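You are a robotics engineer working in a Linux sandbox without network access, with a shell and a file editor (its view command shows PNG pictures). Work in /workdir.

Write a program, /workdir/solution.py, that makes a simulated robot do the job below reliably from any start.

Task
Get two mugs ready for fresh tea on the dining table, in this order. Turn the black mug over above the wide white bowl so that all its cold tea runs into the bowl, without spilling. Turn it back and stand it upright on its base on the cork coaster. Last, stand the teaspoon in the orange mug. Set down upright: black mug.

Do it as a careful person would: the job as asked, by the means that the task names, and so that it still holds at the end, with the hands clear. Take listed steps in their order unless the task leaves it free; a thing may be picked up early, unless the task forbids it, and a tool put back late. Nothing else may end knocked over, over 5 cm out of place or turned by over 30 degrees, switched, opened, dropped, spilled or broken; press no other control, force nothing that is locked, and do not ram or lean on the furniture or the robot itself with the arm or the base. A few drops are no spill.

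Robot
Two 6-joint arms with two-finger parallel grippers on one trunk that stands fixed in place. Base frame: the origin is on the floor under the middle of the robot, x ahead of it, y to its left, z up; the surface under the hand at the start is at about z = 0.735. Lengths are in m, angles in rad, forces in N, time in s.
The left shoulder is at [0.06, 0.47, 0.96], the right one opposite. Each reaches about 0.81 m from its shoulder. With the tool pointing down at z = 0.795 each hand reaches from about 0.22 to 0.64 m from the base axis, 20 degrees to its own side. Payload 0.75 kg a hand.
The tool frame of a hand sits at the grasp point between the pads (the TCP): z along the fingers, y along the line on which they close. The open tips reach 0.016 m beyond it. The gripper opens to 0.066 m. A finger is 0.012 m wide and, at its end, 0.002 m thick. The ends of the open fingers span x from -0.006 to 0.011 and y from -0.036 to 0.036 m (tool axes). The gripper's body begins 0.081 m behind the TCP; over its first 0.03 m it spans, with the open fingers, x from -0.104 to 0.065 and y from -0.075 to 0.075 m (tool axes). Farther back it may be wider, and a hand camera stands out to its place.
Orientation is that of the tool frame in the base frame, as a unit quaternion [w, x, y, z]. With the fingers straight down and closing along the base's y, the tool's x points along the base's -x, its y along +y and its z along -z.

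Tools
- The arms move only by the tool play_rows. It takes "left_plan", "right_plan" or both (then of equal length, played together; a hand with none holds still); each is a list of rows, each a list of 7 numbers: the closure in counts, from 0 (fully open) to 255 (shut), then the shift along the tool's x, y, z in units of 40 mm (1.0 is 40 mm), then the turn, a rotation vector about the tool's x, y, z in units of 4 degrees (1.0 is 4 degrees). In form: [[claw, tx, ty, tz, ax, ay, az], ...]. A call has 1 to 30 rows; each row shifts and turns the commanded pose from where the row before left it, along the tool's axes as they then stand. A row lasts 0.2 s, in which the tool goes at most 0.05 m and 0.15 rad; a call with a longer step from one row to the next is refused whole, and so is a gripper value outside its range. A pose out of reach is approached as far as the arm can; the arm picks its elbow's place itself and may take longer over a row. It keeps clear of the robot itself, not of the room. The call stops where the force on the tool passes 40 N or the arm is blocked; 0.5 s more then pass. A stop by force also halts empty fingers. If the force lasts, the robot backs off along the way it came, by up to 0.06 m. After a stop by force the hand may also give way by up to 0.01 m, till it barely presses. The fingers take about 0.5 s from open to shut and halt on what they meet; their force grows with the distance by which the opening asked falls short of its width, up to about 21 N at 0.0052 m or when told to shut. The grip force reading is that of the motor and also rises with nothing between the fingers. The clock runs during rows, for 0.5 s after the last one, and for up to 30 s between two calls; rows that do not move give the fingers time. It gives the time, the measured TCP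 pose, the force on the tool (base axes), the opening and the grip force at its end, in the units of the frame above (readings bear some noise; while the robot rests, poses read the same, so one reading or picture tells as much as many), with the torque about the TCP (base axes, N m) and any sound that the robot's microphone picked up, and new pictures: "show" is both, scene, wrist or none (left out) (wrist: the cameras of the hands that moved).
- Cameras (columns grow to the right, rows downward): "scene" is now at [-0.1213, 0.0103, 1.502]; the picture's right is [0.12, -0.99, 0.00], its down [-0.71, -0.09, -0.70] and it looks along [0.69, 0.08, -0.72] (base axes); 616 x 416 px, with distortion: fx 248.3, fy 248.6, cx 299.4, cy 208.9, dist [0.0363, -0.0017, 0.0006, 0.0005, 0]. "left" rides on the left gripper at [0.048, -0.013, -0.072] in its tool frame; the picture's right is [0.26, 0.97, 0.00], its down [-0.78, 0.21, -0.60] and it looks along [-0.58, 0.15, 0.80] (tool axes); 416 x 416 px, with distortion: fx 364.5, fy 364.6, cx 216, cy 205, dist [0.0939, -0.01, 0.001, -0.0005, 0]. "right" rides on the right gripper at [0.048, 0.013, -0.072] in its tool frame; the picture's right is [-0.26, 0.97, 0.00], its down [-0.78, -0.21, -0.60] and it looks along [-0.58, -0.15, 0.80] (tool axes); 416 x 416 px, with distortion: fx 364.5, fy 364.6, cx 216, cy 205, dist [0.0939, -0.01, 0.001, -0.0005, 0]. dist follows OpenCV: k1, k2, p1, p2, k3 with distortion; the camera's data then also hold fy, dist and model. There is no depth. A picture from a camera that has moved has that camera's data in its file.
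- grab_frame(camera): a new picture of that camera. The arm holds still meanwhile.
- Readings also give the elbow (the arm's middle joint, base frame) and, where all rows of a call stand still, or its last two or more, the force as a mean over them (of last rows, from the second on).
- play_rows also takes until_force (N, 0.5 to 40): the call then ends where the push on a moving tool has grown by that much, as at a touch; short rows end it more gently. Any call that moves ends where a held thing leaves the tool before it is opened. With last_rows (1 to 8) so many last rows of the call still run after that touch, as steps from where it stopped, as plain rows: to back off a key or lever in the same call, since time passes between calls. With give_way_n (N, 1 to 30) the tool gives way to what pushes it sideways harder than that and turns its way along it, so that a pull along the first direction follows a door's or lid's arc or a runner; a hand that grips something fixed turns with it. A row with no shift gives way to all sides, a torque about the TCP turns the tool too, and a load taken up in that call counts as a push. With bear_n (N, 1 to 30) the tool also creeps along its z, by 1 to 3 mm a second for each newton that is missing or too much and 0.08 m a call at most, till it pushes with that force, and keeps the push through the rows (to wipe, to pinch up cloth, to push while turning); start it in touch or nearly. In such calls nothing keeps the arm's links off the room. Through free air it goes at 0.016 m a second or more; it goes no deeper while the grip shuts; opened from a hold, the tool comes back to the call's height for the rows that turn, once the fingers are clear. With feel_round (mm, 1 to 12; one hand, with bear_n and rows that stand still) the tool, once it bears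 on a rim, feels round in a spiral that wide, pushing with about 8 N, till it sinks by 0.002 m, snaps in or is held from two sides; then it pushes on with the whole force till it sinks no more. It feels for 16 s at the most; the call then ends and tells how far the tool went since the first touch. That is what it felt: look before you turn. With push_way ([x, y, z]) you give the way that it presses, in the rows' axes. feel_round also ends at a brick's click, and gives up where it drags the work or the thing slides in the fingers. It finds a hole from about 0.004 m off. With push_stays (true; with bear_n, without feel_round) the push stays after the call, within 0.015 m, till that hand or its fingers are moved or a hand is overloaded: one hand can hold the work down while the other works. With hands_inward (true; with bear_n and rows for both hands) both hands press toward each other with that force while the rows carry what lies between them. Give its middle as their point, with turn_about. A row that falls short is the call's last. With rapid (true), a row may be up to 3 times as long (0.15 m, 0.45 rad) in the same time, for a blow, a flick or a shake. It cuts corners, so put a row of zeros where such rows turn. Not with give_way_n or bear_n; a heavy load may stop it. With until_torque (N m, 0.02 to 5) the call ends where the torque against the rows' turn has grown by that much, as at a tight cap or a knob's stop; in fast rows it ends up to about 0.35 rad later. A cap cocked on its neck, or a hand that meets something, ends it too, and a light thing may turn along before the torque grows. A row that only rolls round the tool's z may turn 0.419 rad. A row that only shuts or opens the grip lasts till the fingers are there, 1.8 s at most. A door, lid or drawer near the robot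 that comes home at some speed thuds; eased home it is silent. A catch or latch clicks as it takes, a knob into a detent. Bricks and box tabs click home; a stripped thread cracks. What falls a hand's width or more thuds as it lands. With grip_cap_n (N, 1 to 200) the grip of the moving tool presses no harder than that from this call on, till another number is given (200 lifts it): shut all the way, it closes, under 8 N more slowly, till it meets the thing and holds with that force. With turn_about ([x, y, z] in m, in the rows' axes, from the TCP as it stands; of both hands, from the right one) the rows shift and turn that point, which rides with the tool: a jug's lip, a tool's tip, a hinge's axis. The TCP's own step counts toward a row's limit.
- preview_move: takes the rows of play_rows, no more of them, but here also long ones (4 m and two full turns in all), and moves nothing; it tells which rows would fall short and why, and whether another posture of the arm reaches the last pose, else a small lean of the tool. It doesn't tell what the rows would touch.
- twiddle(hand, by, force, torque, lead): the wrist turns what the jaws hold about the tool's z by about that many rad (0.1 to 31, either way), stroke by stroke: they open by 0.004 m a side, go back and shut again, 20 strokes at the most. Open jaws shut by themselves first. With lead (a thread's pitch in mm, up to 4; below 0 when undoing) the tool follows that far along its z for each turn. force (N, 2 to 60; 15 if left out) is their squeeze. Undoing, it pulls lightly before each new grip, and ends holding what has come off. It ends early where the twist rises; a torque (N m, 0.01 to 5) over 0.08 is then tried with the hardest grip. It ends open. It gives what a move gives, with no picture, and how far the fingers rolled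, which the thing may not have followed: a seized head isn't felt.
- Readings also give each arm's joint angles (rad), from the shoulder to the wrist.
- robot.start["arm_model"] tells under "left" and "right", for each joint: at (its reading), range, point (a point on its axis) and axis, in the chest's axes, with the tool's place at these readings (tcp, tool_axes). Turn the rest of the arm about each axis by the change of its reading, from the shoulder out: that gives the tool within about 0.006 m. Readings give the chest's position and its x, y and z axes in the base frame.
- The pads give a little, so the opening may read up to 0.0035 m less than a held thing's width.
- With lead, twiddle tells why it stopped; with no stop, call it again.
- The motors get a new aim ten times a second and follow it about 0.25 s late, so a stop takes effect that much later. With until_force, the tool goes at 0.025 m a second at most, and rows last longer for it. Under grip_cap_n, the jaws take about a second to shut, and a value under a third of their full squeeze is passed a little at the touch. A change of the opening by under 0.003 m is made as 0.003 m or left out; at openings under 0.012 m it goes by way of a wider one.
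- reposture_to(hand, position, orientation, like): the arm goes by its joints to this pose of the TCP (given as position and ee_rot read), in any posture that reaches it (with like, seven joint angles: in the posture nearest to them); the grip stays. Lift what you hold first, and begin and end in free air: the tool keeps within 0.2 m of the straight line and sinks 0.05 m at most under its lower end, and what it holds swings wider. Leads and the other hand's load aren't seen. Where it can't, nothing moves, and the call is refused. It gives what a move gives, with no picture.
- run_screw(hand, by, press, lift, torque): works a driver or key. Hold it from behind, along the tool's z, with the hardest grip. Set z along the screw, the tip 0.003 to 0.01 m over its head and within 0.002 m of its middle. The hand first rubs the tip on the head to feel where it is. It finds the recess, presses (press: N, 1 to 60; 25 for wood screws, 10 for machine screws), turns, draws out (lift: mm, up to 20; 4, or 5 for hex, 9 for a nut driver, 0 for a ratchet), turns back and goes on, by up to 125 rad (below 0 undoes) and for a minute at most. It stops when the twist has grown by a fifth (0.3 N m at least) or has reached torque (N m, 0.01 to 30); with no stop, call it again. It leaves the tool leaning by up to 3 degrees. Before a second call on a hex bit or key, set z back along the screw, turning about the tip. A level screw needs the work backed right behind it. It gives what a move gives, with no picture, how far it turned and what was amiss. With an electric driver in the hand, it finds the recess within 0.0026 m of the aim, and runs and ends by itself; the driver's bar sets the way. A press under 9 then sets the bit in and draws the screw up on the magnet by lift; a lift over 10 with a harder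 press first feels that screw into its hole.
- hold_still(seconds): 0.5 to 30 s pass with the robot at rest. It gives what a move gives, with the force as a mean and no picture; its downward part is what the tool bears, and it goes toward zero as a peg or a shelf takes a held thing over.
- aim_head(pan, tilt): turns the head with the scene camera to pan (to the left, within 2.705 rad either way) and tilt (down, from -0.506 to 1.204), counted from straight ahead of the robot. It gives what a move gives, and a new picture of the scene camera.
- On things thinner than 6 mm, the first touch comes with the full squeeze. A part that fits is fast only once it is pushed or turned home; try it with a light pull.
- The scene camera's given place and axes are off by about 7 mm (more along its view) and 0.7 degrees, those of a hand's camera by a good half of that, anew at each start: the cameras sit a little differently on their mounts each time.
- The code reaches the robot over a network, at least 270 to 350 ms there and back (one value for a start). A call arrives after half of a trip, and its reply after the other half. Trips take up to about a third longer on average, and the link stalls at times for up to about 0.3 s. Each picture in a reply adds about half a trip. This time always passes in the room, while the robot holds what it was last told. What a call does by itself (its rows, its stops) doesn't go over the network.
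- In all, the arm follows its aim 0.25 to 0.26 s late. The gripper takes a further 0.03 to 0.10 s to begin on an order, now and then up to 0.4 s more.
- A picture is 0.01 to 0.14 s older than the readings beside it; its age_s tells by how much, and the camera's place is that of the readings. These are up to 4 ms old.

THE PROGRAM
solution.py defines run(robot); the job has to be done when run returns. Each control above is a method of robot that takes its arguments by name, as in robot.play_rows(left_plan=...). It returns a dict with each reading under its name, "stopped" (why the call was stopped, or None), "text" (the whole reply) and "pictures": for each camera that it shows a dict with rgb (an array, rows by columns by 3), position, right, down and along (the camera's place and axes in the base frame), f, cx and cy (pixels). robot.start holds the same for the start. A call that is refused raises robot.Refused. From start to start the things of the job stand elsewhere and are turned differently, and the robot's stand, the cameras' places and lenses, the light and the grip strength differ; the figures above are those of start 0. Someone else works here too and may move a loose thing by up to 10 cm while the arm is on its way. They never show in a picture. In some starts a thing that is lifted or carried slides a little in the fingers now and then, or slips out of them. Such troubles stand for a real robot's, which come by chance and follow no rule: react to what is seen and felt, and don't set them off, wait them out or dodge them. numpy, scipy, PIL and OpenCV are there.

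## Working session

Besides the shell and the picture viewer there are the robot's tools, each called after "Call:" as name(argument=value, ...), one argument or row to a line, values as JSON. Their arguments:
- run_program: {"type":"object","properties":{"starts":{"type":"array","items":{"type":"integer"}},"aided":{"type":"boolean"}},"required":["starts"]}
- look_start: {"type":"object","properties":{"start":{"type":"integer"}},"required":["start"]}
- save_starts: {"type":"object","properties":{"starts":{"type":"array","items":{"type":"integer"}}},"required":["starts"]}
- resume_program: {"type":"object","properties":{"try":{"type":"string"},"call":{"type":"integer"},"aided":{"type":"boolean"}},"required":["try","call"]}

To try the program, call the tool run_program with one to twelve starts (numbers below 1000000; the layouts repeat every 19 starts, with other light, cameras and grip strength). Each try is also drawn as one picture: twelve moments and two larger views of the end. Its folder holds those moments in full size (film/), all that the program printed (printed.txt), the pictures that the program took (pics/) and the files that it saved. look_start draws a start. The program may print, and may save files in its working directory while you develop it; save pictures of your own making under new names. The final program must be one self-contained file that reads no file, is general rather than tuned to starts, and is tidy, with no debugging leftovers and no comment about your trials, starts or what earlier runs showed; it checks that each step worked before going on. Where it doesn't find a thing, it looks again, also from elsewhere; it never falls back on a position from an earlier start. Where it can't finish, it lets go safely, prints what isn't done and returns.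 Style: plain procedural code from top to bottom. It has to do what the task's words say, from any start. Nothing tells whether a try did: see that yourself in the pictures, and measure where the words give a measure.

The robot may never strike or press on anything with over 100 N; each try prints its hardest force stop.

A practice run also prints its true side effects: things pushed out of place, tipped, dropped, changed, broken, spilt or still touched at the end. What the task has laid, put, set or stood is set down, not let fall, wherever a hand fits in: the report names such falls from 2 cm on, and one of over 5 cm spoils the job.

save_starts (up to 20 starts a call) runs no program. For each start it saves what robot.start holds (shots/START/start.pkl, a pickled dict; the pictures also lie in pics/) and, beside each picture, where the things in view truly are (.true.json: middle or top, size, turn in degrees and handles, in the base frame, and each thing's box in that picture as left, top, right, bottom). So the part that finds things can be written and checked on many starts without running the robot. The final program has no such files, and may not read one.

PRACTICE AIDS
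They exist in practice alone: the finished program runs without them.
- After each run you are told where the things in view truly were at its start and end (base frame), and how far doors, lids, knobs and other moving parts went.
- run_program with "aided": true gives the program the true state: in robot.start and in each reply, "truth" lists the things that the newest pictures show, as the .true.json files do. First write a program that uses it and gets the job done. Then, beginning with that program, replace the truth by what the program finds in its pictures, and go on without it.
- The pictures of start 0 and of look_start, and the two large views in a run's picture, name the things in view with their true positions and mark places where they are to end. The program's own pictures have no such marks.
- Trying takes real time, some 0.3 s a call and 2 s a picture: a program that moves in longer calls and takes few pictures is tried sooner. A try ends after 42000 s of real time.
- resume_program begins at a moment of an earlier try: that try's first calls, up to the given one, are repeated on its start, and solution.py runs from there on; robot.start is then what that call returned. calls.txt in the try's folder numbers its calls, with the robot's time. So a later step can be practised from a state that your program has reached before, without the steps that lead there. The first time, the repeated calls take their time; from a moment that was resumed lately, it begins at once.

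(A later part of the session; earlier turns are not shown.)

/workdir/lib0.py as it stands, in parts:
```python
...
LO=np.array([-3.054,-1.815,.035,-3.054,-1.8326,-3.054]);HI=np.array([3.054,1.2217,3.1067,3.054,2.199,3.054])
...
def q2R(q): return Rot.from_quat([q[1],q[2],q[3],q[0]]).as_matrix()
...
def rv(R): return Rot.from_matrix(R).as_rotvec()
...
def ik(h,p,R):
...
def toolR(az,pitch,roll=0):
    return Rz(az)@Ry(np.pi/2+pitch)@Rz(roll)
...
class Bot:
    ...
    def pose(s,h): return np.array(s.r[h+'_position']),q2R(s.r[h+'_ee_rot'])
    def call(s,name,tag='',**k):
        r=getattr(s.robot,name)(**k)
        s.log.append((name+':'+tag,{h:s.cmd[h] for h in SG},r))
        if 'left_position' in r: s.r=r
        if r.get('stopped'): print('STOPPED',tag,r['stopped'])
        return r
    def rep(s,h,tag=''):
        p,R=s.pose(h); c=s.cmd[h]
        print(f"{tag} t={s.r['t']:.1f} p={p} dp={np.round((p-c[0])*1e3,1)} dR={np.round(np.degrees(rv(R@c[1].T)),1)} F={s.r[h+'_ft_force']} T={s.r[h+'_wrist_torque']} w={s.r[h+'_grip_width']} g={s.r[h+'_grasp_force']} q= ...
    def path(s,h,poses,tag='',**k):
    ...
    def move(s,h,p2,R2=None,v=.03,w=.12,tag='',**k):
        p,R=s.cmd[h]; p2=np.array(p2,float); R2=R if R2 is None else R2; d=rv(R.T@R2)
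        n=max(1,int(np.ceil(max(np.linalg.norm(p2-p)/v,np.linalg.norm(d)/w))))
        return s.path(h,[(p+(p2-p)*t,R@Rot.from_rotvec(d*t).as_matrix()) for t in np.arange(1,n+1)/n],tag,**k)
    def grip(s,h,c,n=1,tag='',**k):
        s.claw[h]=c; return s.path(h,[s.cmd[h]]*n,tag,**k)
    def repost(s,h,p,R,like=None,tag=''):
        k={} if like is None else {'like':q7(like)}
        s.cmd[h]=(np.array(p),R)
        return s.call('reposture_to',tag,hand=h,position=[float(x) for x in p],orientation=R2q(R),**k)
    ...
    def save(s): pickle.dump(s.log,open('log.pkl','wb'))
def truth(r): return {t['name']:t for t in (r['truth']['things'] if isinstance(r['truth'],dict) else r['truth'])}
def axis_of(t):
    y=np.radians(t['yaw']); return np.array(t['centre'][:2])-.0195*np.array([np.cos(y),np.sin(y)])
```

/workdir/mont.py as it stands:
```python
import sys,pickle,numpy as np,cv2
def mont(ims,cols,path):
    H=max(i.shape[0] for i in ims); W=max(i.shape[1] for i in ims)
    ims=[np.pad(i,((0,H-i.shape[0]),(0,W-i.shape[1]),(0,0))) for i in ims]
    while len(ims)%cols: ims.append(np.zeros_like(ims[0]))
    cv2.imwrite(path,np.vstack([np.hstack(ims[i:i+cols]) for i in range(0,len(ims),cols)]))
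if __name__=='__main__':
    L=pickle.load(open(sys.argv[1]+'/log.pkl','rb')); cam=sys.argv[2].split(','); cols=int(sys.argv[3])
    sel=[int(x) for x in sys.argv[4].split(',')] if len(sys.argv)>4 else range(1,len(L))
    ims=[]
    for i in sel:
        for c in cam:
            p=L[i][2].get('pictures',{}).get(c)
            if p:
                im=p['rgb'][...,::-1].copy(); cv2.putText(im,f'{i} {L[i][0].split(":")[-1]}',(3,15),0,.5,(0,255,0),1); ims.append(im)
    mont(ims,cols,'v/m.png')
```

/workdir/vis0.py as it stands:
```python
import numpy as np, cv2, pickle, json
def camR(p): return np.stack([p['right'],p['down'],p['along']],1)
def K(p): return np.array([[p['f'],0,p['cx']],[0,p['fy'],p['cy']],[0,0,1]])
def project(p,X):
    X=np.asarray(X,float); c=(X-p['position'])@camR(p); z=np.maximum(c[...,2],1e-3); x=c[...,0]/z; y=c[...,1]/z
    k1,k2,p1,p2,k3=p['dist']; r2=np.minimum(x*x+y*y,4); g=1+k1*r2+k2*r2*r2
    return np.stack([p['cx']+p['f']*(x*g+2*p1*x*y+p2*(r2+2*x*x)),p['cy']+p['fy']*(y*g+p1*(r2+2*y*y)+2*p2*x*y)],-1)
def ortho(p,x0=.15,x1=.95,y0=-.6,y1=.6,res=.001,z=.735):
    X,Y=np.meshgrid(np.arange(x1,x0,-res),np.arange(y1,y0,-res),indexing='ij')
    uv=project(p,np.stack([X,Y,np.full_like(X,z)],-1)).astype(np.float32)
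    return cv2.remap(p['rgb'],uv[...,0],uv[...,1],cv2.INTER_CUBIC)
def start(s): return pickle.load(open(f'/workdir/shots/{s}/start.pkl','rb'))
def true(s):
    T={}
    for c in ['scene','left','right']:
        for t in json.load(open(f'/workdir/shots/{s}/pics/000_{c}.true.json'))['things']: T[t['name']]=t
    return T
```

View /workdir/v/m.png

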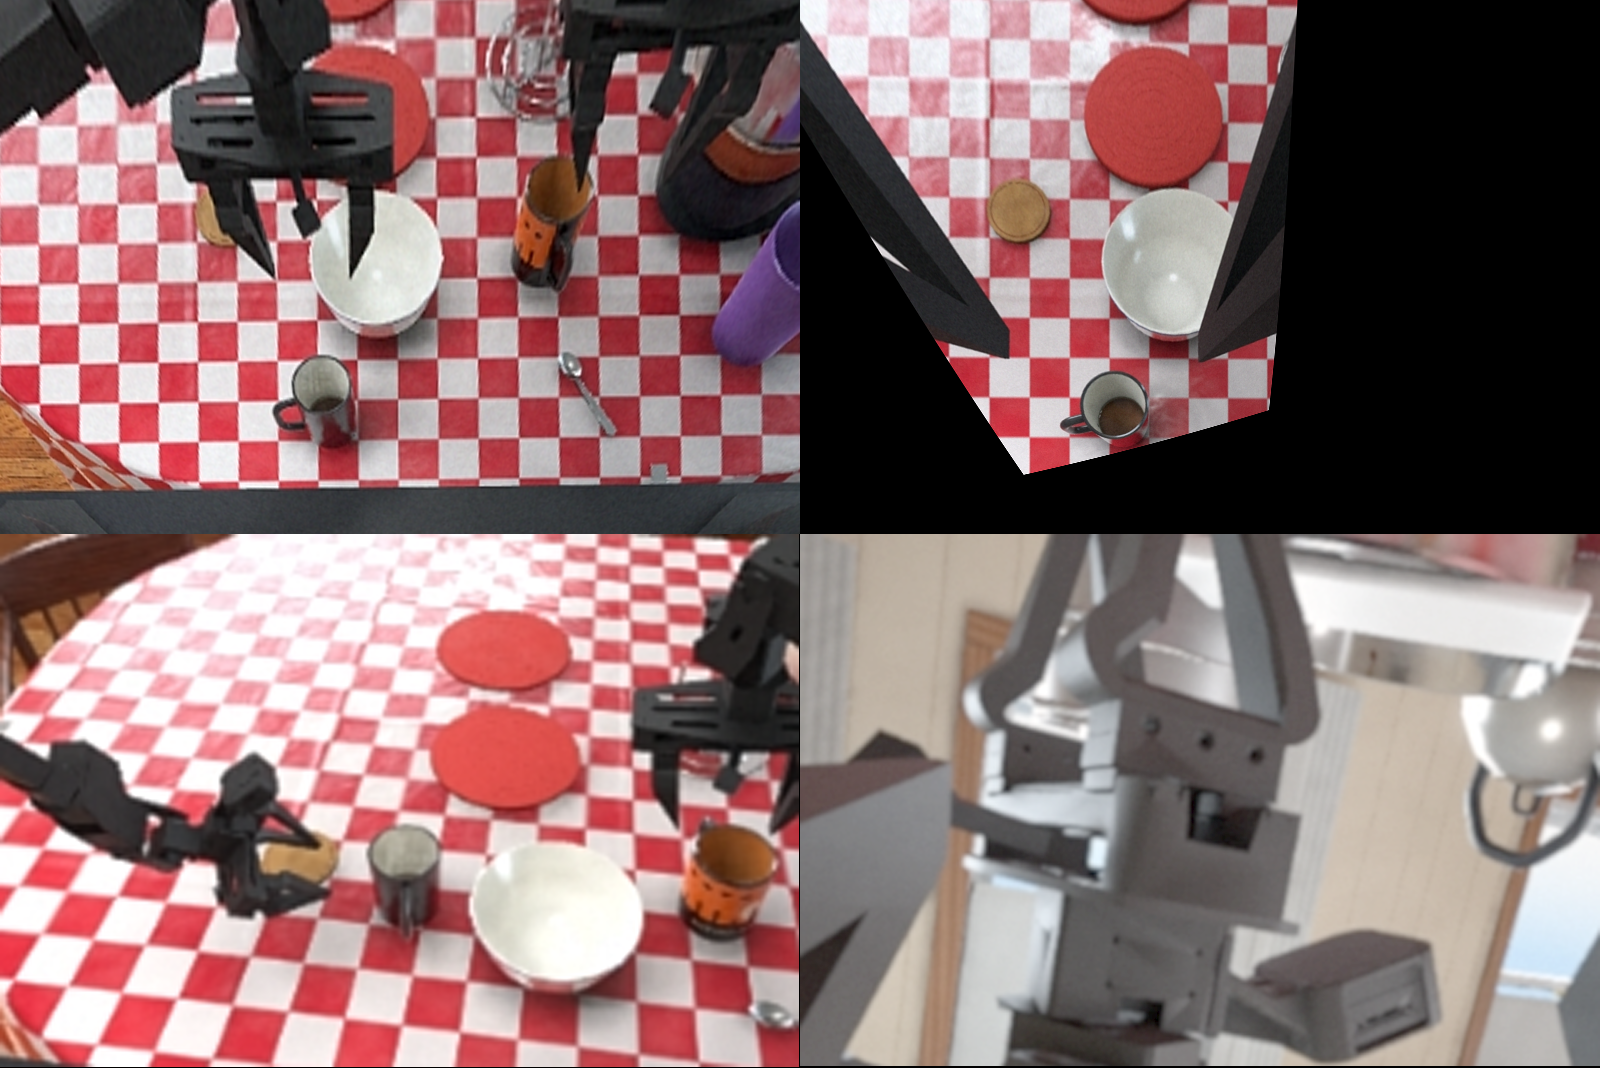

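```bash
cd /workdir; cat >> vis0.py <<'E'
from scipy.spatial.transform import Rotation as Rot
from scipy.optimize import least_squares
from scipy import ndimage
ZT=.735
def corners(p,yaw=0.,res=.002):
    c,s=np.cos(yaw),np.sin(yaw); A=np.array([[c,-s],[s,c]])
    U,V=np.meshgrid(np.arange(-.45,.55,res),np.arange(-.7,.7,res),indexing='ij')
    P=np.dstack([np.stack([U,V],-1)@A.T+[.5,0],np.full_like(U,ZT)])
    uv=project(p,P).astype(np.float32); d=P-p['position']; H,W=p['rgb'].shape[:2]
    ok=(d@p['along']>.55*np.linalg.norm(d,axis=-1))&(uv[...,0]>1)&(uv[...,0]<W-2)&(uv[...,1]>1)&(uv[...,1]<H-2)&(-d[...,2]>.33*np.linalg.norm(d,axis=-1))
    im=cv2.remap(p['rgb'].astype(np.float32),uv[...,0],uv[...,1],cv2.INTER_LINEAR)
    F=(im[...,1]+im[...,2]+10)/(2*im[...,0]+10)
    B=cv2.blur(F,(5,5)); k=4
    q=[np.roll(B,(a,b),(0,1)) for a,b in((k,k),(-k,-k),(k,-k),(-k,k))]
    s1=np.minimum(q[0],q[1])-np.maximum(q[2],q[3]); s2=np.minimum(q[2],q[3])-np.maximum(q[0],q[1])
    S=np.maximum(s1,s2)-.5*np.maximum(abs(q[0]-q[1]),abs(q[2]-q[3])); S[~(cv2.erode((ok&(im[...,0]>45)).astype(np.uint8),np.ones((13,13)))>0)]=0
    S=cv2.GaussianBlur(S,(0,0),1)
    i,j=np.nonzero((S>.1)&(S==cv2.dilate(S,np.ones((15,15)))))
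    if len(i)==0: return np.zeros((0,3)),np.zeros(0)
    pts=np.stack([j,i],1).astype(np.float32).reshape(-1,1,2)
    r=cv2.cornerSubPix(cv2.GaussianBlur(im[...,1],(0,0),.8),pts.copy(),(5,5),(-1,-1),(3,30,.01)).reshape(-1,2)
    keep=np.linalg.norm(r-pts[:,0],axis=1)<2.5
    xy=(np.stack([r[:,1]*res-.45,r[:,0]*res-.7],1))@A.T+[.5,0]
    d=np.c_[xy,np.full(len(xy),ZT)]-p['position']
    return (d/np.linalg.norm(d,axis=1,keepdims=True))[keep],np.where(s1[i,j]>s2[i,j],1,-1)[keep]
def pnp(p,a=.06,org=None,span=8,free_a=False):
    d,sg=corners(p)
    if len(d)<5: return None
    g=np.radians(np.arange(-span,span+.1,1.))
    W=np.stack(np.meshgrid(g,g,g),-1).reshape(-1,3); M=Rot.from_rotvec(W).as_matrix()
    D=np.einsum('nij,kj->nki',M,d); t=D[...,:2]/-D[...,2:]; best=(-1,)
    for dz in (-.016,-.008,0,.008,.016):
        xy=t*(p['position'][2]+dz-ZT)
        z1=(sg*np.exp(1j*np.pi*(xy[...,0]+xy[...,1])/a)).sum(1); z2=(sg*np.exp(1j*np.pi*(xy[...,0]-xy[...,1])/a)).sum(1)
        sc=abs(z1)+abs(z2); k=sc.argmax()
        if sc[k]>best[0]: best=(sc[k],W[k],dz,np.angle(z1[k])*a/np.pi,np.angle(z2[k])*a/np.pi)
    _,w,dz,u,v=best
    o=np.array([u+v,u-v])/2   # a + corner relative to the camera
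    if org is None: org=p['position'][:2]+o
    e=org-o-p['position'][:2]; uu=(e[0]+e[1]+a)%(2*a)-a; vv=(e[0]-e[1]+a)%(2*a)-a
    x=np.r_[w,(uu+vv)/2,(uu-vv)/2,dz]
    def hit(x):
        D=Rot.from_rotvec(x[:3]).apply(d); c=p['position']+x[3:6]; return c[:2]+D[:,:2]*(ZT-c[2])/D[:,2:]
    for tol in (.012,.006,.004):
        xy=hit(x); n=np.round((xy-org)/a); ok=(np.linalg.norm(xy-org-n*a,axis=1)<tol)&((n.sum(1)%2==0)==(sg>0))
        if ok.sum()<5: return None
        X=np.c_[org+n*a,np.full(len(n),ZT)][ok]
        def res(x):
            v=X-p['position']-x[3:6]; v/=np.linalg.norm(v,axis=1,keepdims=True)
            return (v-Rot.from_rotvec(x[:3]).apply(d[ok])).ravel()*p['f']
        s=least_squares(res,x,loss='soft_l1',f_scale=.3); x=s.x
    R=Rot.from_rotvec(x[:3]).as_matrix(); q=dict(p); q['position']=p['position']+x[3:6]
    for k in ('right','down','along'): q[k]=R@p[k]
    return dict(cam=q,x=x,org=org,n=ok.sum(),N=len(d),rms=np.sqrt((s.fun**2).sum()/ok.sum()))
E
cat > t1.py <<'E'
from vis0 import *
np.set_printoptions(precision=1,suppress=True,linewidth=170)
import time
for s in range(0,19,1):
    d=start(s); t=time.time(); r=pnp(d['pictures']['scene'],span=2); org=r['org']
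    o=[f"{s} {(org%.06*1e3)} S n={r['n']}/{r['N']} {r['rms']:.2f} {np.degrees(r['x'][:3])} {r['x'][3:]*1e3}"]
    for c in('left','right'):
        r=pnp(d['pictures'][c],org=org)
        o.append(f"{c[0]} n={r['n']}/{r['N']} {r['rms']:.2f} {np.degrees(r['x'][:3])} {r['x'][3:]*1e3}" if r else 'none')
    print(' | '.join(o))
print(time.time()-t)
E
python3 t1.py
```

```text
0 [ 8.1 15.7] S n=144/148 0.21 [-0.1 -0.5  0.6] [7.3 5.5 4.1] | l n=73/74 0.40 [ 0.8 -0.9 -1.6] [ 7.5  7.1 -6.3] | r n=52/60 0.53 [-4.8 -1.6 -0.8] [15.2  7.1 -4. ]
1 [50.9  0.3] S n=156/164 0.26 [0.1 0.3 0.2] [ 1.7 -3.5 -0.6] | l n=63/65 0.41 [ 0.6 -3.3 -1.8] [ -7.3 -14.3  -2.8] | r n=51/59 0.45 [1.1 3.2 3.4] [ -1.3 -16.4  16.8]
2 [55.9 21.2] S n=142/150 0.27 [ 0.6  0.5 -1.1] [3.4 7.6 9.7] | l n=60/60 0.40 [ 1.5  1.3 -1.4] [ 5.5 11.5 -0.3] | r n=57/62 0.43 [-3.6 -2.   1.8] [ 8.2  3.6 -9.5]
3 [8.  8.1] S n=148/161 0.28 [-0.1 -0.6  0. ] [ 4.3  1.9 -1.4] | l n=65/65 0.36 [-0.6  1.9  4.7] [20.1 -2.2 -1.2] | r n=54/57 0.51 [-0.3 -0.9  0.3] [14.7  1.4 -4.2]
4 [52.5 51.2] S n=135/157 0.18 [ 0.2 -0.1 -0.9] [ 0.7 -5.   5.9] | l n=63/66 0.45 [ 0.1 -1.6  0.8] [ 6.5 -7.9 -2.8] | r n=58/63 0.59 [-1.4 -2.2  2.5] [ 9.3 -5.3 -2. ]
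5 [52.6 12.5] S n=141/173 0.17 [ 0.1 -0.  -0.3] [ 3.2  0.9 -3.8] | l n=65/65 0.42 [-0.9  0.  -2. ] [10.7  3.2 -1.3] | r n=65/71 0.43 [2.6 0.9 1.3] [-0.4  6.3 17.8]
6 [40.   7.7] S n=142/171 0.18 [-0.4  0.6 -0.8] [  1.3 -11.7   5.8] | l n=79/79 0.42 [ 1.1 -4.2 -0.5] [ -8.3 -15.7  -5.3] | r n=62/68 0.51 [ 0.2 -0.2  2.3] [ -7.4 -12.7   6.5]
7 [52.  19.4] S n=152/163 0.31 [ 0.6  0.  -0.4] [ 2.2 12.  -1.7] | l n=57/59 0.45 [-0.8 -0.1 -0. ] [-3.6  7.8  3.7] | r n=58/64 0.53 [-0.3 -0.6  2.9] [ 5.1 12.5 -1.4]
8 [55.4  7.5] S n=150/165 0.28 [ 0.3  0.7 -0.1] [-2.  -4.3 10.8] | l n=62/62 0.52 [ 2.1 -2.   1.1] [ 1.5 -3.8  1. ] | r n=54/57 0.49 [-0.8  1.6 -3.9] [ 6.3 -4.1  0.7]
9 [2.2 5.9] S n=138/147 0.23 [-0.3  0.1  0.2] [-0.9  2.7 19.6] | l n=64/65 0.40 [-2.2  1.7 -0.2] [ 6.1 -2.8  7.3] | r n=46/53 0.41 [0.4 1.6 0. ] [11.8 -2.7 -0.8]
10 [57.6  3.4] S n=139/147 0.26 [-0.3  0.8 -0.8] [-4.6  3.3 15.7] | l n=67/68 0.57 [ 2.  -2.5  1. ] [10.3 -4.6  1.2] | r n=63/70 0.58 [-0.6 -2.7  0.2] [-5.1  4.1  5.1]
11 [ 8.  58.5] S n=150/157 0.26 [ 0.3  0.1 -0.8] [-1.1 -7.3 11.2] | l n=66/67 0.40 [-3.  -0.8  3. ] [ 15.3 -16.   -6.1] | r n=59/63 0.52 [-3.  -2.7 -0. ] [15.4 -5.9  0. ]
12 [46.6  0.1] S n=151/168 0.26 [-0.1  0.4 -0.3] [-5.7  5.1  6.4] | l n=67/68 0.56 [ 3.5 -3.9  4.2] [-10.   -8.4   0.4] | r n=44/51 0.41 [ 0.2  3.2 -0.3] [ 0.7 -4.2  1.2]
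13 [56.8  1.9] S n=143/156 0.27 [ 0.3 -0.3 -0.1] [ 0.9 -3.2 -0.7] | l n=67/67 0.53 [ 0.2 -0.5  0.6] [ 2.2 -6.1  0.1] | r n=51/59 0.56 [ 1.9 -0.7 -2. ] [-6.2 -2.7 -1.8]
14 [53.8 11.2] S n=155/174 0.31 [-0.1  0.2  0. ] [ 6.2  2.2 -1.5] | l n=59/59 0.29 [-3.3  2.4  3.3] [-4.9  5.1  7.4] | r n=52/60 0.62 [-2.6 -0.9 -0.8] [-1.3  5.7  5. ]
15 [55.6 52.8] S n=139/145 0.32 [ 0.8  0.4 -0.6] [  5.8 -16.6  -4.8] | l n=71/72 0.32 [ 2.3  1.4 -0.6] [11.8 -6.7  3.8] | r n=69/81 0.35 [ 0.4 -3.6 -0.4] [ -7.1 -10.4   1.1]
16 [41.7 15.1] S n=150/165 0.27 [-0.2 -0.3  0. ] [ -1.9   3.2 -12.7] | l n=94/94 0.35 [ 4.7 -1.5  1.1] [  2.4   9.1 -11.1] | r n=49/52 0.70 [ 2.3 -0.1 -2.8] [-21.4  17.6  11.4]
17 [31.4 21. ] S n=144/153 0.18 [-0.5  0.5 -0.2] [ -5.5   9.9 -15.6] | l n=58/58 0.56 [0.7 0.3 1.2] [-20.6  13.9   4.9] | r n=56/61 0.76 [-1.8 -0.5  0.2] [-19.7  12.3  -1.5]
18 [53.6 51.8] S n=144/151 0.31 [ 0.4  0.8 -1. ] [-2.1 -6.7 -4.2] | l n=62/64 0.47 [-0.2  2.  -0.6] [5.4 1.2 3.7] | r n=52/60 0.48 [ 0.6 -0.5  2.1] [ 0.2 -7.  -1.2]
0.36438632011413574
```

```bash
cd /workdir; cat > t2.py <<'E'
from vis0 import *
from lib0 import *
from mont import mont
L=pickle.load(open('runs/002_start0/log.pkl','rb'))
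org=np.array([0.0,0.01])
for i in range(0,len(L)):
    r=L[i][2]; p=r.get('pictures',{}).get('left')
    if p is None or i>17: continue
    s=pnp(p,org=org)
    P,R=np.array(r['left_position']),q2R(r['left_ee_rot'])
    print(i,'mount',R.T@(p['position']-P), end=' ')
    if s is None: print(None); continue
    dR=Rot.from_rotvec(s['x'][:3]).as_matrix()
    Pt=s['cam']['position']+dR@(P-p['position'])
    print(s['n'],s['N'],round(s['rms'],2),'rot',np.degrees(s['x'][:3]).round(1),'tool',np.degrees(R.T@s['x'][:3]).round(1),'dTCP',((Pt-P)*1e3).round(1))
# finger face
r=L[24][2]; p=r['pictures']['left']; P,R=np.array(r['left_position']),q2R(r['left_ee_rot'])
ims=[]
for k,y in ((24,.033),(22,.020),(21,.0135),(24,-.033)):
    p=L[k][2]['pictures']['left']; P,R=np.array(L[k][2]['left_position']),q2R(L[k][2]['left_ee_rot'])
    Z,X=np.meshgrid(np.arange(.03,-.07,-.0002),np.arange(-.04,.04,.0002),indexing='ij')
    uv=project(p,P+np.stack([X,np.full_like(X,y),Z],-1)@R.T).astype(np.float32)
    im=cv2.remap(p['rgb'],uv[...,0],uv[...,1],cv2.INTER_LINEAR); im=np.uint8(255*(im/255.)**.5)[...,::-1].copy()
    for a in range(0,500,50): cv2.line(im,(0,a),(400,a),(0,255,255) if a==150 else (0,120,0),1); cv2.line(im,(a,0),(a,500),(0,255,255) if a==200 else (0,120,0),1)
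    ims.append(im)
# mug side view
for k in (14,15):
    p=L[k][2]['pictures']['left']; s=pnp(p,org=org); p=s['cam'] if s else p
    y=np.radians(-170); c=np.array([.44,.146,.735]); e=np.array([np.cos(y),np.sin(y),0]); c-=.0195*e
    Z,X=np.meshgrid(np.arange(.11,-.015,-.00025),np.arange(-.01,.09,.00025),indexing='ij')
    uv=project(p,c+X[...,None]*e+Z[...,None]*[0,0,1]).astype(np.float32)
    im=cv2.remap(p['rgb'],uv[...,0],uv[...,1],cv2.INTER_LINEAR); im=np.uint8(255*(im/255.)**.6)[...,::-1].copy()
    for a in range(0,500,40): cv2.line(im,(0,a),(400,a),(0,255,255) if a==440 else (0,120,0),1); cv2.line(im,(a,0),(a,500),(0,255,255) if a==40 else (0,120,0),1)
    ims.append(im)
p=L[12][2]['pictures']['left']; p=pnp(p,org=org)['cam']
im=ortho(p,c[0]-.05,c[0]+.05,c[1]-.05,c[1]+.05,.00025,.827)[...,::-1].copy()
for a in range(0,400,40): cv2.line(im,(0,a),(400,a),(0,255,255) if a==200 else (0,120,0),1); cv2.line(im,(a,0),(a,500),(0,255,255) if a==200 else (0,120,0),1)
ims.append(im)
mont(ims,4,'v/m.png')
E
python3 t2.py
```

```text
0 mount [ 0.0471 -0.0124 -0.0723] 73 74 0.4 rot [ 0.8 -0.9 -1.6] tool [-0.8 -0.9  1.6] dTCP [60.9  1.1 -5.4]
12 mount [ 0.0472 -0.0122 -0.0721] 34 37 0.43 rot [ 0.7 -0.5 -1.7] tool [-0.9  0.   1.7] dTCP [56.5 -1.2 -3. ]
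13 mount [ 0.0473 -0.0125 -0.0718] 9 9 0.3 rot [ 1.6 -0.4 -1.8] tool [-0.3  0.6  2.4] dTCP [-60.7  -3.3  -2.3]
14 mount [ 0.0479 -0.0118 -0.0721] 5 5 0.3 rot [ 1.1 -0.9 -1.9] tool [0.4 0.6 2.3] dTCP [53.  -6.3 -0.1]
15 mount [ 0.0481 -0.0117 -0.0718] None
16 mount [ 0.0477 -0.0118 -0.0718] 43 47 0.33 rot [ 0.9 -1.  -1.9] tool [-0.2 -0.1  2.3] dTCP [58.1 -1.6 -4.2]
```

View /workdir/v/m.png

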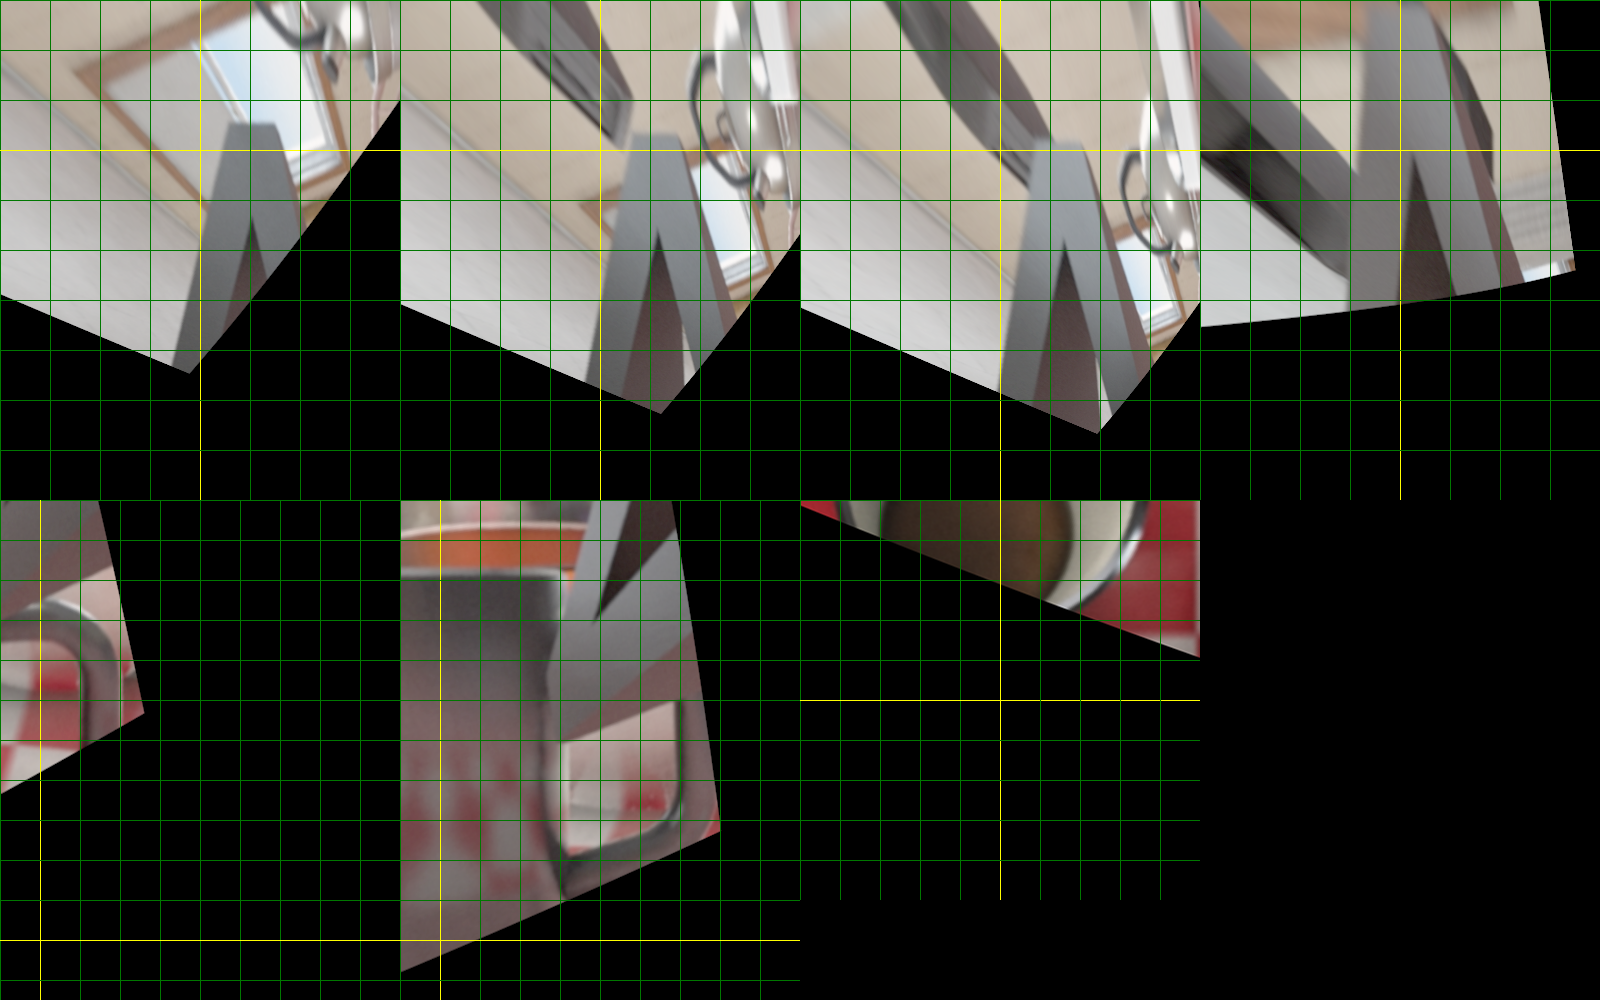

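```bash
cd /workdir; sed -i 's/org=np.array(\[0.0,0.01\])/org=np.array([0.06,0.01])/; s/^mont(ims,4/mont(ims[4:],4/' t2.py; python3 t2.py; python3 - <<'E'
from vis0 import *
from lib0 import *
for s in range(8):
    d=start(s); o=[]
    for h in ('left','right'):
        p=d['pictures'][h]; P,R=np.array(d[h+'_position']),q2R(d[h+'_ee_rot'])
        o.append(f"{(R.T@(p['position']-P)*1e3).round(1)} {(R.T@p['along']).round(3)} f={p['f']} c={p['cx'],p['cy']}")
    print(s,*o)
E
```

```text
0 mount [ 0.0471 -0.0124 -0.0723] 73 74 0.4 rot [ 0.8 -0.9 -1.6] tool [-0.8 -0.9  1.6] dTCP [ 0.9  1.1 -5.4]
12 mount [ 0.0472 -0.0122 -0.0721] 34 37 0.43 rot [ 0.7 -0.5 -1.7] tool [-0.9  0.   1.7] dTCP [-3.5 -1.2 -3. ]
13 mount [ 0.0473 -0.0125 -0.0718] 9 9 0.3 rot [ 1.6 -0.4 -1.8] tool [-0.3  0.6  2.4] dTCP [-0.7 -3.3 -2.3]
14 mount [ 0.0479 -0.0118 -0.0721] 5 5 0.3 rot [ 1.1 -0.9 -1.9] tool [0.4 0.6 2.3] dTCP [-7.  -6.3 -0.1]
15 mount [ 0.0481 -0.0117 -0.0718] None
16 mount [ 0.0477 -0.0118 -0.0718] 43 47 0.33 rot [ 0.9 -1.  -1.9] tool [-0.2 -0.1  2.3] dTCP [-1.9 -1.6 -4.2]
0 [ 47.1 -12.4 -72.3] [-0.578  0.153  0.802] f=364.5 c=(216.0, 205.0) [ 49.5  12.7 -71.4] [-0.577 -0.154  0.802] f=364.5 c=(216.0, 205.0)
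1 [ 47.9 -11.8 -72.5] [-0.576  0.154  0.803] f=364.5 c=(216.0, 205.0) [ 48.4  11.7 -71.6] [-0.576 -0.152  0.803] f=364.5 c=(216.0, 205.0)
2 [ 49.2 -13.1 -72.5] [-0.577  0.154  0.802] f=364.5 c=(216.0, 205.0) [ 47.5  13.  -71.7] [-0.577 -0.152  0.802] f=364.5 c=(216.0, 205.0)
3 [ 48.2 -14.2 -72.5] [-0.576  0.153  0.803] f=364.5 c=(216.0, 205.0) [ 48.2  13.9 -71.2] [-0.576 -0.152  0.803] f=364.5 c=(216.0, 205.0)
4 [ 48.1 -11.8 -72.6] [-0.577  0.153  0.802] f=364.5 c=(216.0, 205.0) [ 48.2  12.2 -71.6] [-0.578 -0.155  0.801] f=364.5 c=(216.0, 205.0)
5 [ 47.3 -12.7 -72.5] [-0.576  0.153  0.803] f=364.5 c=(216.0, 205.0) [ 46.2  12.1 -67.3] [-0.577 -0.154  0.802] f=364.5 c=(216.0, 205.0)
6 [ 49.  -12.2 -72.4] [-0.575  0.153  0.804] f=364.5 c=(216.0, 205.0) [ 48.   12.1 -71.6] [-0.577 -0.153  0.802] f=364.5 c=(216.0, 205.0)
7 [ 48.5 -11.9 -72.2] [-0.577  0.153  0.802] f=364.5 c=(216.0, 205.0) [ 47.9  11.6 -71.8] [-0.577 -0.153  0.802] f=364.5 c=(216.0, 205.0)
```

View /workdir/v/m.png

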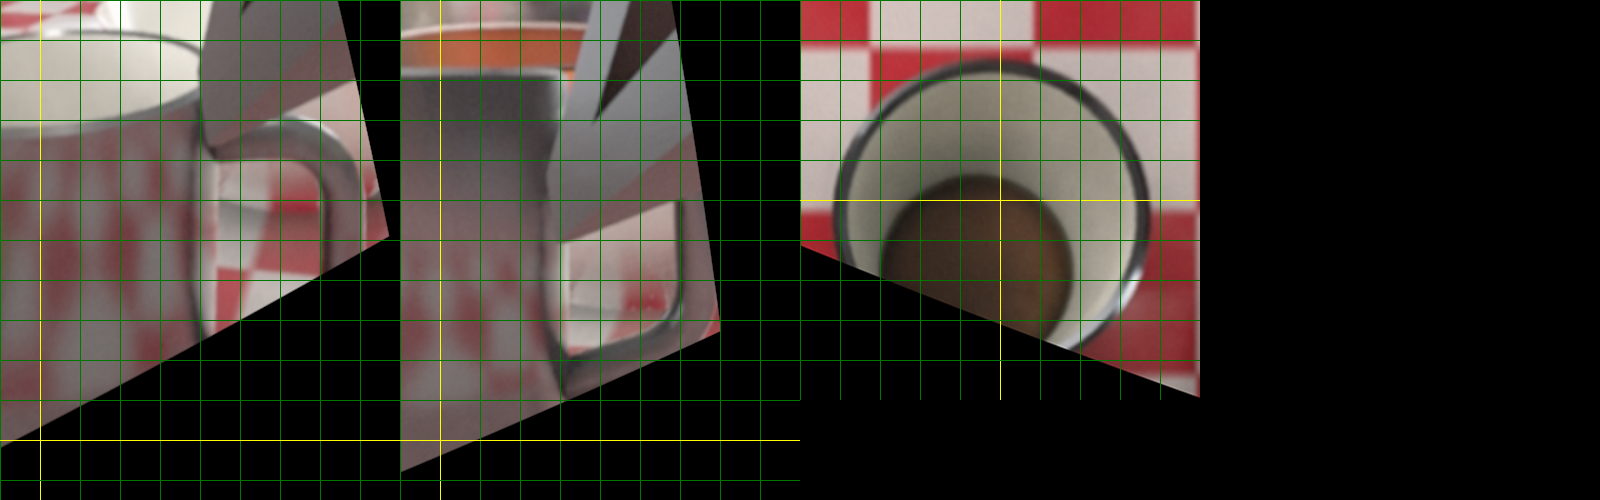

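```bash
cd /workdir; cat > lib1.py <<'E'
def track(h,poses,q0=None):
    out=[]
    for first in ([q0] if q0 is not None else ik(h,*poses[0])):
        Q=[first]
        for p,R in poses:
            c=ik(h,p,R)
            if not c: Q=None; break
            c=[Q[-1]+(q-Q[-1]+np.pi)%(2*np.pi)-np.pi for q in c]
            Q.append(min(c,key=lambda q:np.abs(q-Q[-1]).sum()))
        if Q: out.append(np.array(Q[1:]))
    return out
RM,HM=.039,.092
def rim_grasp(c,az,th,side,roll,depth=.02):
    """side=+1: pinch on the left of the rim as seen along az."""
    R=toolR(az,th,roll); f=np.array([np.cos(az),np.sin(az),0]); l=np.array([-np.sin(az),np.cos(az),0])
    back=(depth+.0045*np.cos(th))/np.tan(th-np.radians(15))+.0045*np.sin(th); half=(back+.0045*np.sin(th))/2
    inner=np.sqrt(.036**2-half**2); lat=(inner+RM)/2
    tip=np.array([c[0],c[1],ZT+HM-depth])+side*lat*l+(back-half)*f
    return tip-R@[.0025,0,.016],R
def pour_poses(G,g,bowl,az,th,side,roll,ph1,n=60,az1=None):
    """G,g: mug axes and rim centre in the tool frame."""
    out=[]; az1=az if az1 is None else az1
    for t in np.linspace(0,1,n):
        ph=np.interp(t,[0,.3,.65,1],[th,th*.8,0,ph1]); R=toolR(az+(az1-az)*t,ph,roll+side*np.pi*t)
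        a=R@G[:,2]; tilt=np.arccos(a[2])
        a2=a if tilt>.3 else toolR(az,th,roll+side*.4)@G[:,2]
        d=np.array([0,0,-1.])+a2[2]*a2; d/=np.linalg.norm(d); d-=a*(a@d)
        k=np.interp(np.degrees(tilt),[0,115,150],[1,1,.3])
        z=np.interp(np.degrees(tilt),[0,30,55,90,115,135,160],[.93,.915,.89,.85,.87,.92,.97])
        lip=np.array([bowl[0],bowl[1],z]); out.append((lip-k*RM*d-R@g,R))
    return out
E
cat > t3.py <<'E'
from lib0 import *
from vis0 import *
exec(open('lib1.py').read())
c=np.array([.459,.149]); bowl=[.419,-.019]; th=np.radians(48)
for side in (1,-1):
  for roll in (0,np.pi):
    for azd in (-90,-75,-60,-30,-15,0):
        az=np.radians(azd); p,R=rim_grasp(c,az,th,side,roll); G=R.T; g=R.T@(np.r_[c,ZT+HM]-p)
        P=pour_poses(G,g,bowl,az,th,side,roll,-.4)
        pre=[(p+(P[0][0]-p)*t,R) for t in np.linspace(0,1,10)]
        for Q in track('left',pre+P):
            mg=min((Q-LO).min(),(HI-Q).min())
            if mg>0: print(side,round(roll),azd,'margin',round(np.degrees(mg)),'q5min',round(np.degrees(abs(Q[:,4]).min())),'step',round(np.degrees(abs(np.diff(Q,axis=0)).max())),np.degrees(Q[0]).round(),np.degrees(Q[-1]).round())
E
python3 t3.py
```

```text
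1 0 -90 margin 20 q5min 43 step 8 [  24.   40.   88. -125.  -48.   77.] [  43.   46.   95.  -42.  -85. -153.]
1 0 -75 margin 10 q5min 26 step 11 [  26.   35.   97. -117.  -35.   81.] [  49.   44.  101.  -24.  -81. -165.]
1 0 -30 margin 21 q5min 5 step 32 [  37.   27.  113. -112.    5.  117.] [  67.   49.   90. -146.   79.  -24.]
1 0 -15 margin 16 q5min 18 step 9 [ 42.  27. 112. -86.  18. 106.] [  70.   54.   77. -130.   82.  -39.]
1 0 0 margin 7 q5min 30 step 5 [ 46.  29. 109. -73.  30. 108.] [  71.   63.   58. -119.   87.  -55.]
1 3 -90 margin 20 q5min 44 step 8 [24. 40. 88. 56. 48. 76.] [  43.   46.   96.  137.   85. -153.]
1 3 -75 margin 10 q5min 27 step 11 [25. 35. 98. 64. 35. 79.] [  49.   43.  101.  156.   81. -165.]
1 3 -30 margin 22 q5min 5 step 32 [ 37.  27. 114.  58.  -5. 127.] [ 67.  48.  90.  34. -78. -24.]
1 3 -15 margin 16 q5min 18 step 9 [ 42.  28. 113.  91. -18. 109.] [ 70.  54.  77.  50. -82. -39.]
1 3 0 margin 8 q5min 30 step 5 [ 47.  29. 110. 106. -30. 110.] [ 72.  62.  59.  61. -87. -55.]
-1 0 -90 margin 17 q5min 37 step 6 [  28.   31.  105.   64.   41. -111.] [ 38.  53.  79. 133.  81.  36.]
-1 0 -75 margin 22 q5min 21 step 9 [  32.   29.  110.   75.   28. -108.] [ 41.  48.  91. 149.  78.  22.]
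-1 0 -60 margin 8 q5min 4 step 42 [  37.   27.  113.   89.   15. -106.] [ 47.  45.  99. 167.  78.   8.]
-1 0 -30 margin 12 q5min 11 step 15 [ 46.  29. 109.  94. -11. -82.] [ 59.  44. 100.  27. -81. 163.]
-1 0 -15 margin 18 q5min 24 step 12 [ 50.  32. 104. 109. -24. -83.] [ 65.  47.  94.  45. -86. 151.]
-1 3 -90 margin 18 q5min 37 step 6 [  28.   31.  105. -115.  -41. -113.] [ 38.  52.  80. -48. -81.  36.]
-1 3 -75 margin 23 q5min 20 step 9 [  32.   29.  111. -104.  -28. -110.] [ 41.  47.  92. -32. -78.  22.]
-1 3 -30 margin 12 q5min 11 step 16 [ 47.  29. 110. -90.  11. -77.] [  60.   43.  101. -153.   81.  163.]
-1 3 -15 margin 18 q5min 24 step 12 [ 50.  32. 104. -73.  24. -81.] [  65.   46.   94. -135.   86.  151.]
```

```bash
cd /workdir; cat >> lib1.py <<'E'
def rim_fit(p,c,r,z,win=.04):
    res=.0005; h=win+r+.01
    im=ortho(p,c[0]-h,c[0]+h,c[1]-h,c[1]+h,res,z)[...,0].astype(np.float32)
    n=int((r+.008)/res); i,j=np.mgrid[-n:n+1,-n:n+1]; d=np.hypot(i,j)*res
    ring=np.exp(-((d-r+.0015)/.0015)**2); ins=np.exp(-((d-r+.006)/.0015)**2); out=np.exp(-((d-r-.003)/.0015)**2)
    k=(.6*ins/ins.sum()+.4*out/out.sum()-ring/ring.sum()).astype(np.float32)
    S=cv2.matchTemplate(im,k,cv2.TM_CCORR); a,b=np.unravel_index(S.argmax(),S.shape)
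    return np.array([c[0]+h-(a+n)*res,c[1]+h-(b+n)*res]),S.max()
def locate(b,h,org,r=None):
    r=r or b.r; p=r['pictures'][h]; s=pnp(p,org=org); P,R=b.pose(h)
    if s is None: print('no pnp'); return None
    dR=Rot.from_rotvec(s['x'][:3]).as_matrix(); Pt=s['cam']['position']+dR@(P-p['position'])
    b.cor[h]=(Pt-P,dR); print('  pnp',s['n'],round(s['rms'],2),np.degrees(s['x'][:3]).round(1),((Pt-P)*1e3).round(1))
    return s['cam']
def toread(b,h,p,R): return p-b.cor[h][0],b.cor[h][1].T@R
def settle(b,h,p,R,tol=.0015,n=4,**k):
    for i in range(n):
        P,Q=b.pose(h); e=p-P; w=rv(R@Q.T)
        if np.linalg.norm(e)<tol and np.linalg.norm(w)<.015: break
        b.move(h,b.cmd[h][0]+e,Rot.from_rotvec(w).as_matrix()@b.cmd[h][1],tag='settle')
    print('  settled',i,((b.pose(h)[0]-p)*1e3).round(1),np.degrees(rv(b.pose(h)[1]@R.T)).round(1))
def tr(b,n='coffee mug'):
    t=truth(b.r).get(n); print('    TRUE',t and {k:v for k,v in t.items() if k not in('box','name','size')})
E
cat > e2.py <<'E'
def run(robot):
    b=Bot(robot); h='left'; b.cor={}
    try:
        T=truth(robot.start); c=axis_of(T['coffee mug']); bowl=T['noodle bowl']['centre']
        org=pnp(b.r['pictures']['scene'],span=2)['org']; locate(b,h,org)
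        b.move('right',[.27,-.42,1.12],toolR(0,np.pi/2),v=.045)
        b.call('aim_head',pan=0.0,tilt=.87)
        az,th,side,roll=np.radians(-15),np.radians(48),-1,np.pi
        p,R=rim_grasp(c,az,th,side,roll); pp=p+[0,0,.09]
        b.repost(h,pp,R,like=[q for q in ik(h,pp,R) if q[4]>0][0]); b.rep(h,'repost')
        b.grip(h,100,1,show='both'); b.rep(h,'pre'); cam=locate(b,h,org); c2,s=rim_fit(cam,c,RM,ZT+HM); print(c,c2,s)
        p,R=rim_grasp(c2,az,th,side,roll)
        b.move(h,*toread(b,h,p+[0,0,.04],R),v=.015); settle(b,h,*toread(b,h,p+[0,0,.04],R))
        b.grip(h,120,1,show='both'); cam=locate(b,h,org) 
        if cam: c2,s=rim_fit(cam,c,RM,ZT+HM); print(c,c2,s)
        p,R=rim_grasp(c2,az,th,side,roll)
        b.move(h,b.cmd[h][0]+[0,0,-.035],v=.01); settle(b,h,*toread(b,h,p,R))
        b.grip(h,120,1,show='both'); b.rep(h,'at'); tr(b)
        b.grip(h,255,3,show='both'); b.rep(h,'shut'); tr(b)
        G=R.T; g=R.T@(np.r_[c2,ZT+HM]-p)
        b.move(h,b.cmd[h][0]+[0,0,.04],v=.008,show='both'); b.rep(h,'lift'); tr(b)
        P=[toread(b,h,*x) for x in pour_poses(G,g,bowl,az,th,side,roll,-.4,n=90)]
        b.move(h,[*b.cmd[h][0][:2],P[0][0][2]],v=.012)
        b.move(h,*P[0],v=.015,show='both'); b.rep(h,'over'); tr(b)
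        for i in range(0,90,10):
            b.path(h,P[i:i+10],show='both'); b.rep(h,f'pour{i}'); tr(b)
        b.path(h,P[::-2],show='both'); b.rep(h,'back'); tr(b)
        print(b.r['text'])
    finally:
        b.save()
E
mk(){ (cat lib0.py; sed '/^def start/,/^    return T$/d' vis0.py; cat lib1.py $1) > solution.py; }; mk e2.py; declare -f mk > mk.sh; python3 -c "import solution"
```

```text
(no output)
```

Call:
run_program(
  starts=[0],
  aided=true,
)

```text
start 0: the program ran to its end; ended at 71 s after 27 calls; force stops 0; side effects: mug is still touched; mug does not stay where it was left; picture: runs/003_start0/film.png
truly, at the start (base frame, m): coffee mug middle [0.44, 0.146, 0.781], turned -170.0 degrees; noodle bowl middle [0.419, -0.019, 0.773], turned -172.0 degrees; cork coaster middle [0.504, 0.291, 0.738], turned -117.0 degrees; teaspoon middle [0.355, -0.296, 0.74], turned -7.0 degrees; autumn mug middle [0.508, -0.197, 0.788], turned 16.0 degrees; plastic box lid middle [0.575, -0.425, 0.988], turned 130.0 degrees
truly, at the end (base frame, m): coffee mug middle [0.408, -0.063, 0.869], turned 174.0 degrees; noodle bowl middle [0.419, -0.033, 0.773], turned -153.0 degrees; cork coaster middle [0.504, 0.291, 0.738], turned -117.0 degrees; teaspoon middle [0.355, -0.296, 0.74], turned -7.0 degrees; autumn mug middle [0.508, -0.197, 0.788], turned 16.0 degrees; plastic box lid middle [0.575, -0.425, 0.988], turned 130.0 degrees; plastic tub middle [0.395, -0.51, 0.805], turned 90.0 degrees; round trivet middle [0.722, 0.061, 0.739], turned 90.0 degrees; paper towel stand middle [0.798, -0.215, 0.887], turned 130.0 degrees
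58], 'yaw': -134.0, 'tilt': 76, 'foot_top_z': [0.793, 0.922], 'handles': [[0.401, -0.102, 0.874]]}
pour50 t=49.6 p=[ 0.4191 -0.0048  0.9034] dp=[  0.    2.7 -36.4] dR=[4.  2.  0.1] F=[8.0, -14.7, -13.1] T=[0.24, 0.53, -0.22] w=0.0053 g=20.7 q=[  69.   45.   92. -115.   66.   79.]
    TRUE {'centre': [0.432, -0.059, 0.883], 'yaw': -140.0, 'tilt': 96, 'foot_top_z': [0.817, 0.949], 'handles': [[0.393, -0.084, 0.906]]}
pour60 t=52.8 p=[0.4136 0.0054 0.9194] dp=[ -1.1  -0.1 -36.7] dR=[4.6 2.  0. ] F=[4.7, -12.4, -13.9] T=[0.3, 0.57, -0.2] w=0.0053 g=20.6 q=[  69.   45.   95. -121.   73.  103.]
    TRUE {'centre': [0.425, -0.053, 0.919], 'yaw': -153.0, 'tilt': 112, 'foot_top_z': [0.839, 0.999], 'handles': [[0.385, -0.068, 0.948]]}
pour70 t=56.1 p=[0.4161 0.0087 0.9474] dp=[ -0.9   1.4 -22.4] dR=[3.1 1.8 0. ] F=[-3.7, 7.9, -0.5] T=[0.31, 0.57, -0.18] w=0.0053 g=20.6 q=[  68.   45.   95. -126.   79.  126.]
    TRUE {'centre': [0.423, -0.047, 0.969], 'yaw': -175.0, 'tilt': 129, 'foot_top_z': [0.885, 1.053], 'handles': [[0.381, -0.048, 0.999]]}
pour80 t=59.4 p=[0.4189 0.0049 0.9641] dp=[ -1.6   0.8 -13.4] dR=[2.2 1.4 0.1] F=[-4.6, 12.9, 5.1] T=[0.32, 0.51, -0.15] w=0.0053 g=21.5 q=[  67.   48.   91. -131.   85.  148.]
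    TRUE {'centre': [0.419, -0.041, 1.004], 'yaw': 162.0, 'tilt': 144, 'foot_top_z': [0.929, 1.079], 'handles': [[0.376, -0.026, 1.029]]}
back t=70.7 p=[ 0.4053 -0.1004  0.913 ] dp=[ -0.9   1.1 -14.3] dR=[0.6 0.8 0.7] F=[1.8, -5.9, 0.2] T=[-0.11, -0.09, 0.0] w=0.0051 g=21.0 q=[  68.   56.   38.  -37.   64. -112.]
    TRUE {'centre': [0.408, -0.063, 0.869], 'yaw': 174.0, 'tilt': 11, 'foot_top_z': [0.812, 0.927], 'handles': [[0.357, -0.058, 0.866]]}
t: 70.7
left_position: [0.4053, -0.1004, 0.913]
left_ee_rot: [0.055, 0.931, -0.082, 0.352]
left_ft_force: [1.8, -5.9, 0.2]
left_wrist_torque: [-0.11, -0.09, 0.0]
left_grip_width: 0.0051
left_grasp_force: 21.0
left_joint angles: [1.189, 0.969, 0.0, 0.667, -0.644, 1.121, -1.957]
left_elbow: [0.1651, 0.2089, 1.081]
right_position: [0.2681, -0.4214, 1.1204]
right_ee_rot: [0.0, 0.002, 1.0, 0.006]
right_ft_force: [0.9, 0.1, 0.2]
right_wrist_torque: [0.01, -0.02, 0.0]
right_grip_width: 0.0659
right_grasp_force: 0.1
right_joint angles: [0.218, -0.459, 0.0, 1.812, 0.012, 1.787, 0.223]
right_elbow: [-0.018, -0.4869, 1.2552]
left joints allow a turn about the tool's z of: [1.047, -4.887]
chest position: [0.0001, 0.0, 0.9601]
chest axes: [[1.0, 0.0, 0.0], [0.0, 1.0, 0.0], [0.0, 0.0, 1.0]]
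head pan, tilt: [-0.002, 0.867]
```

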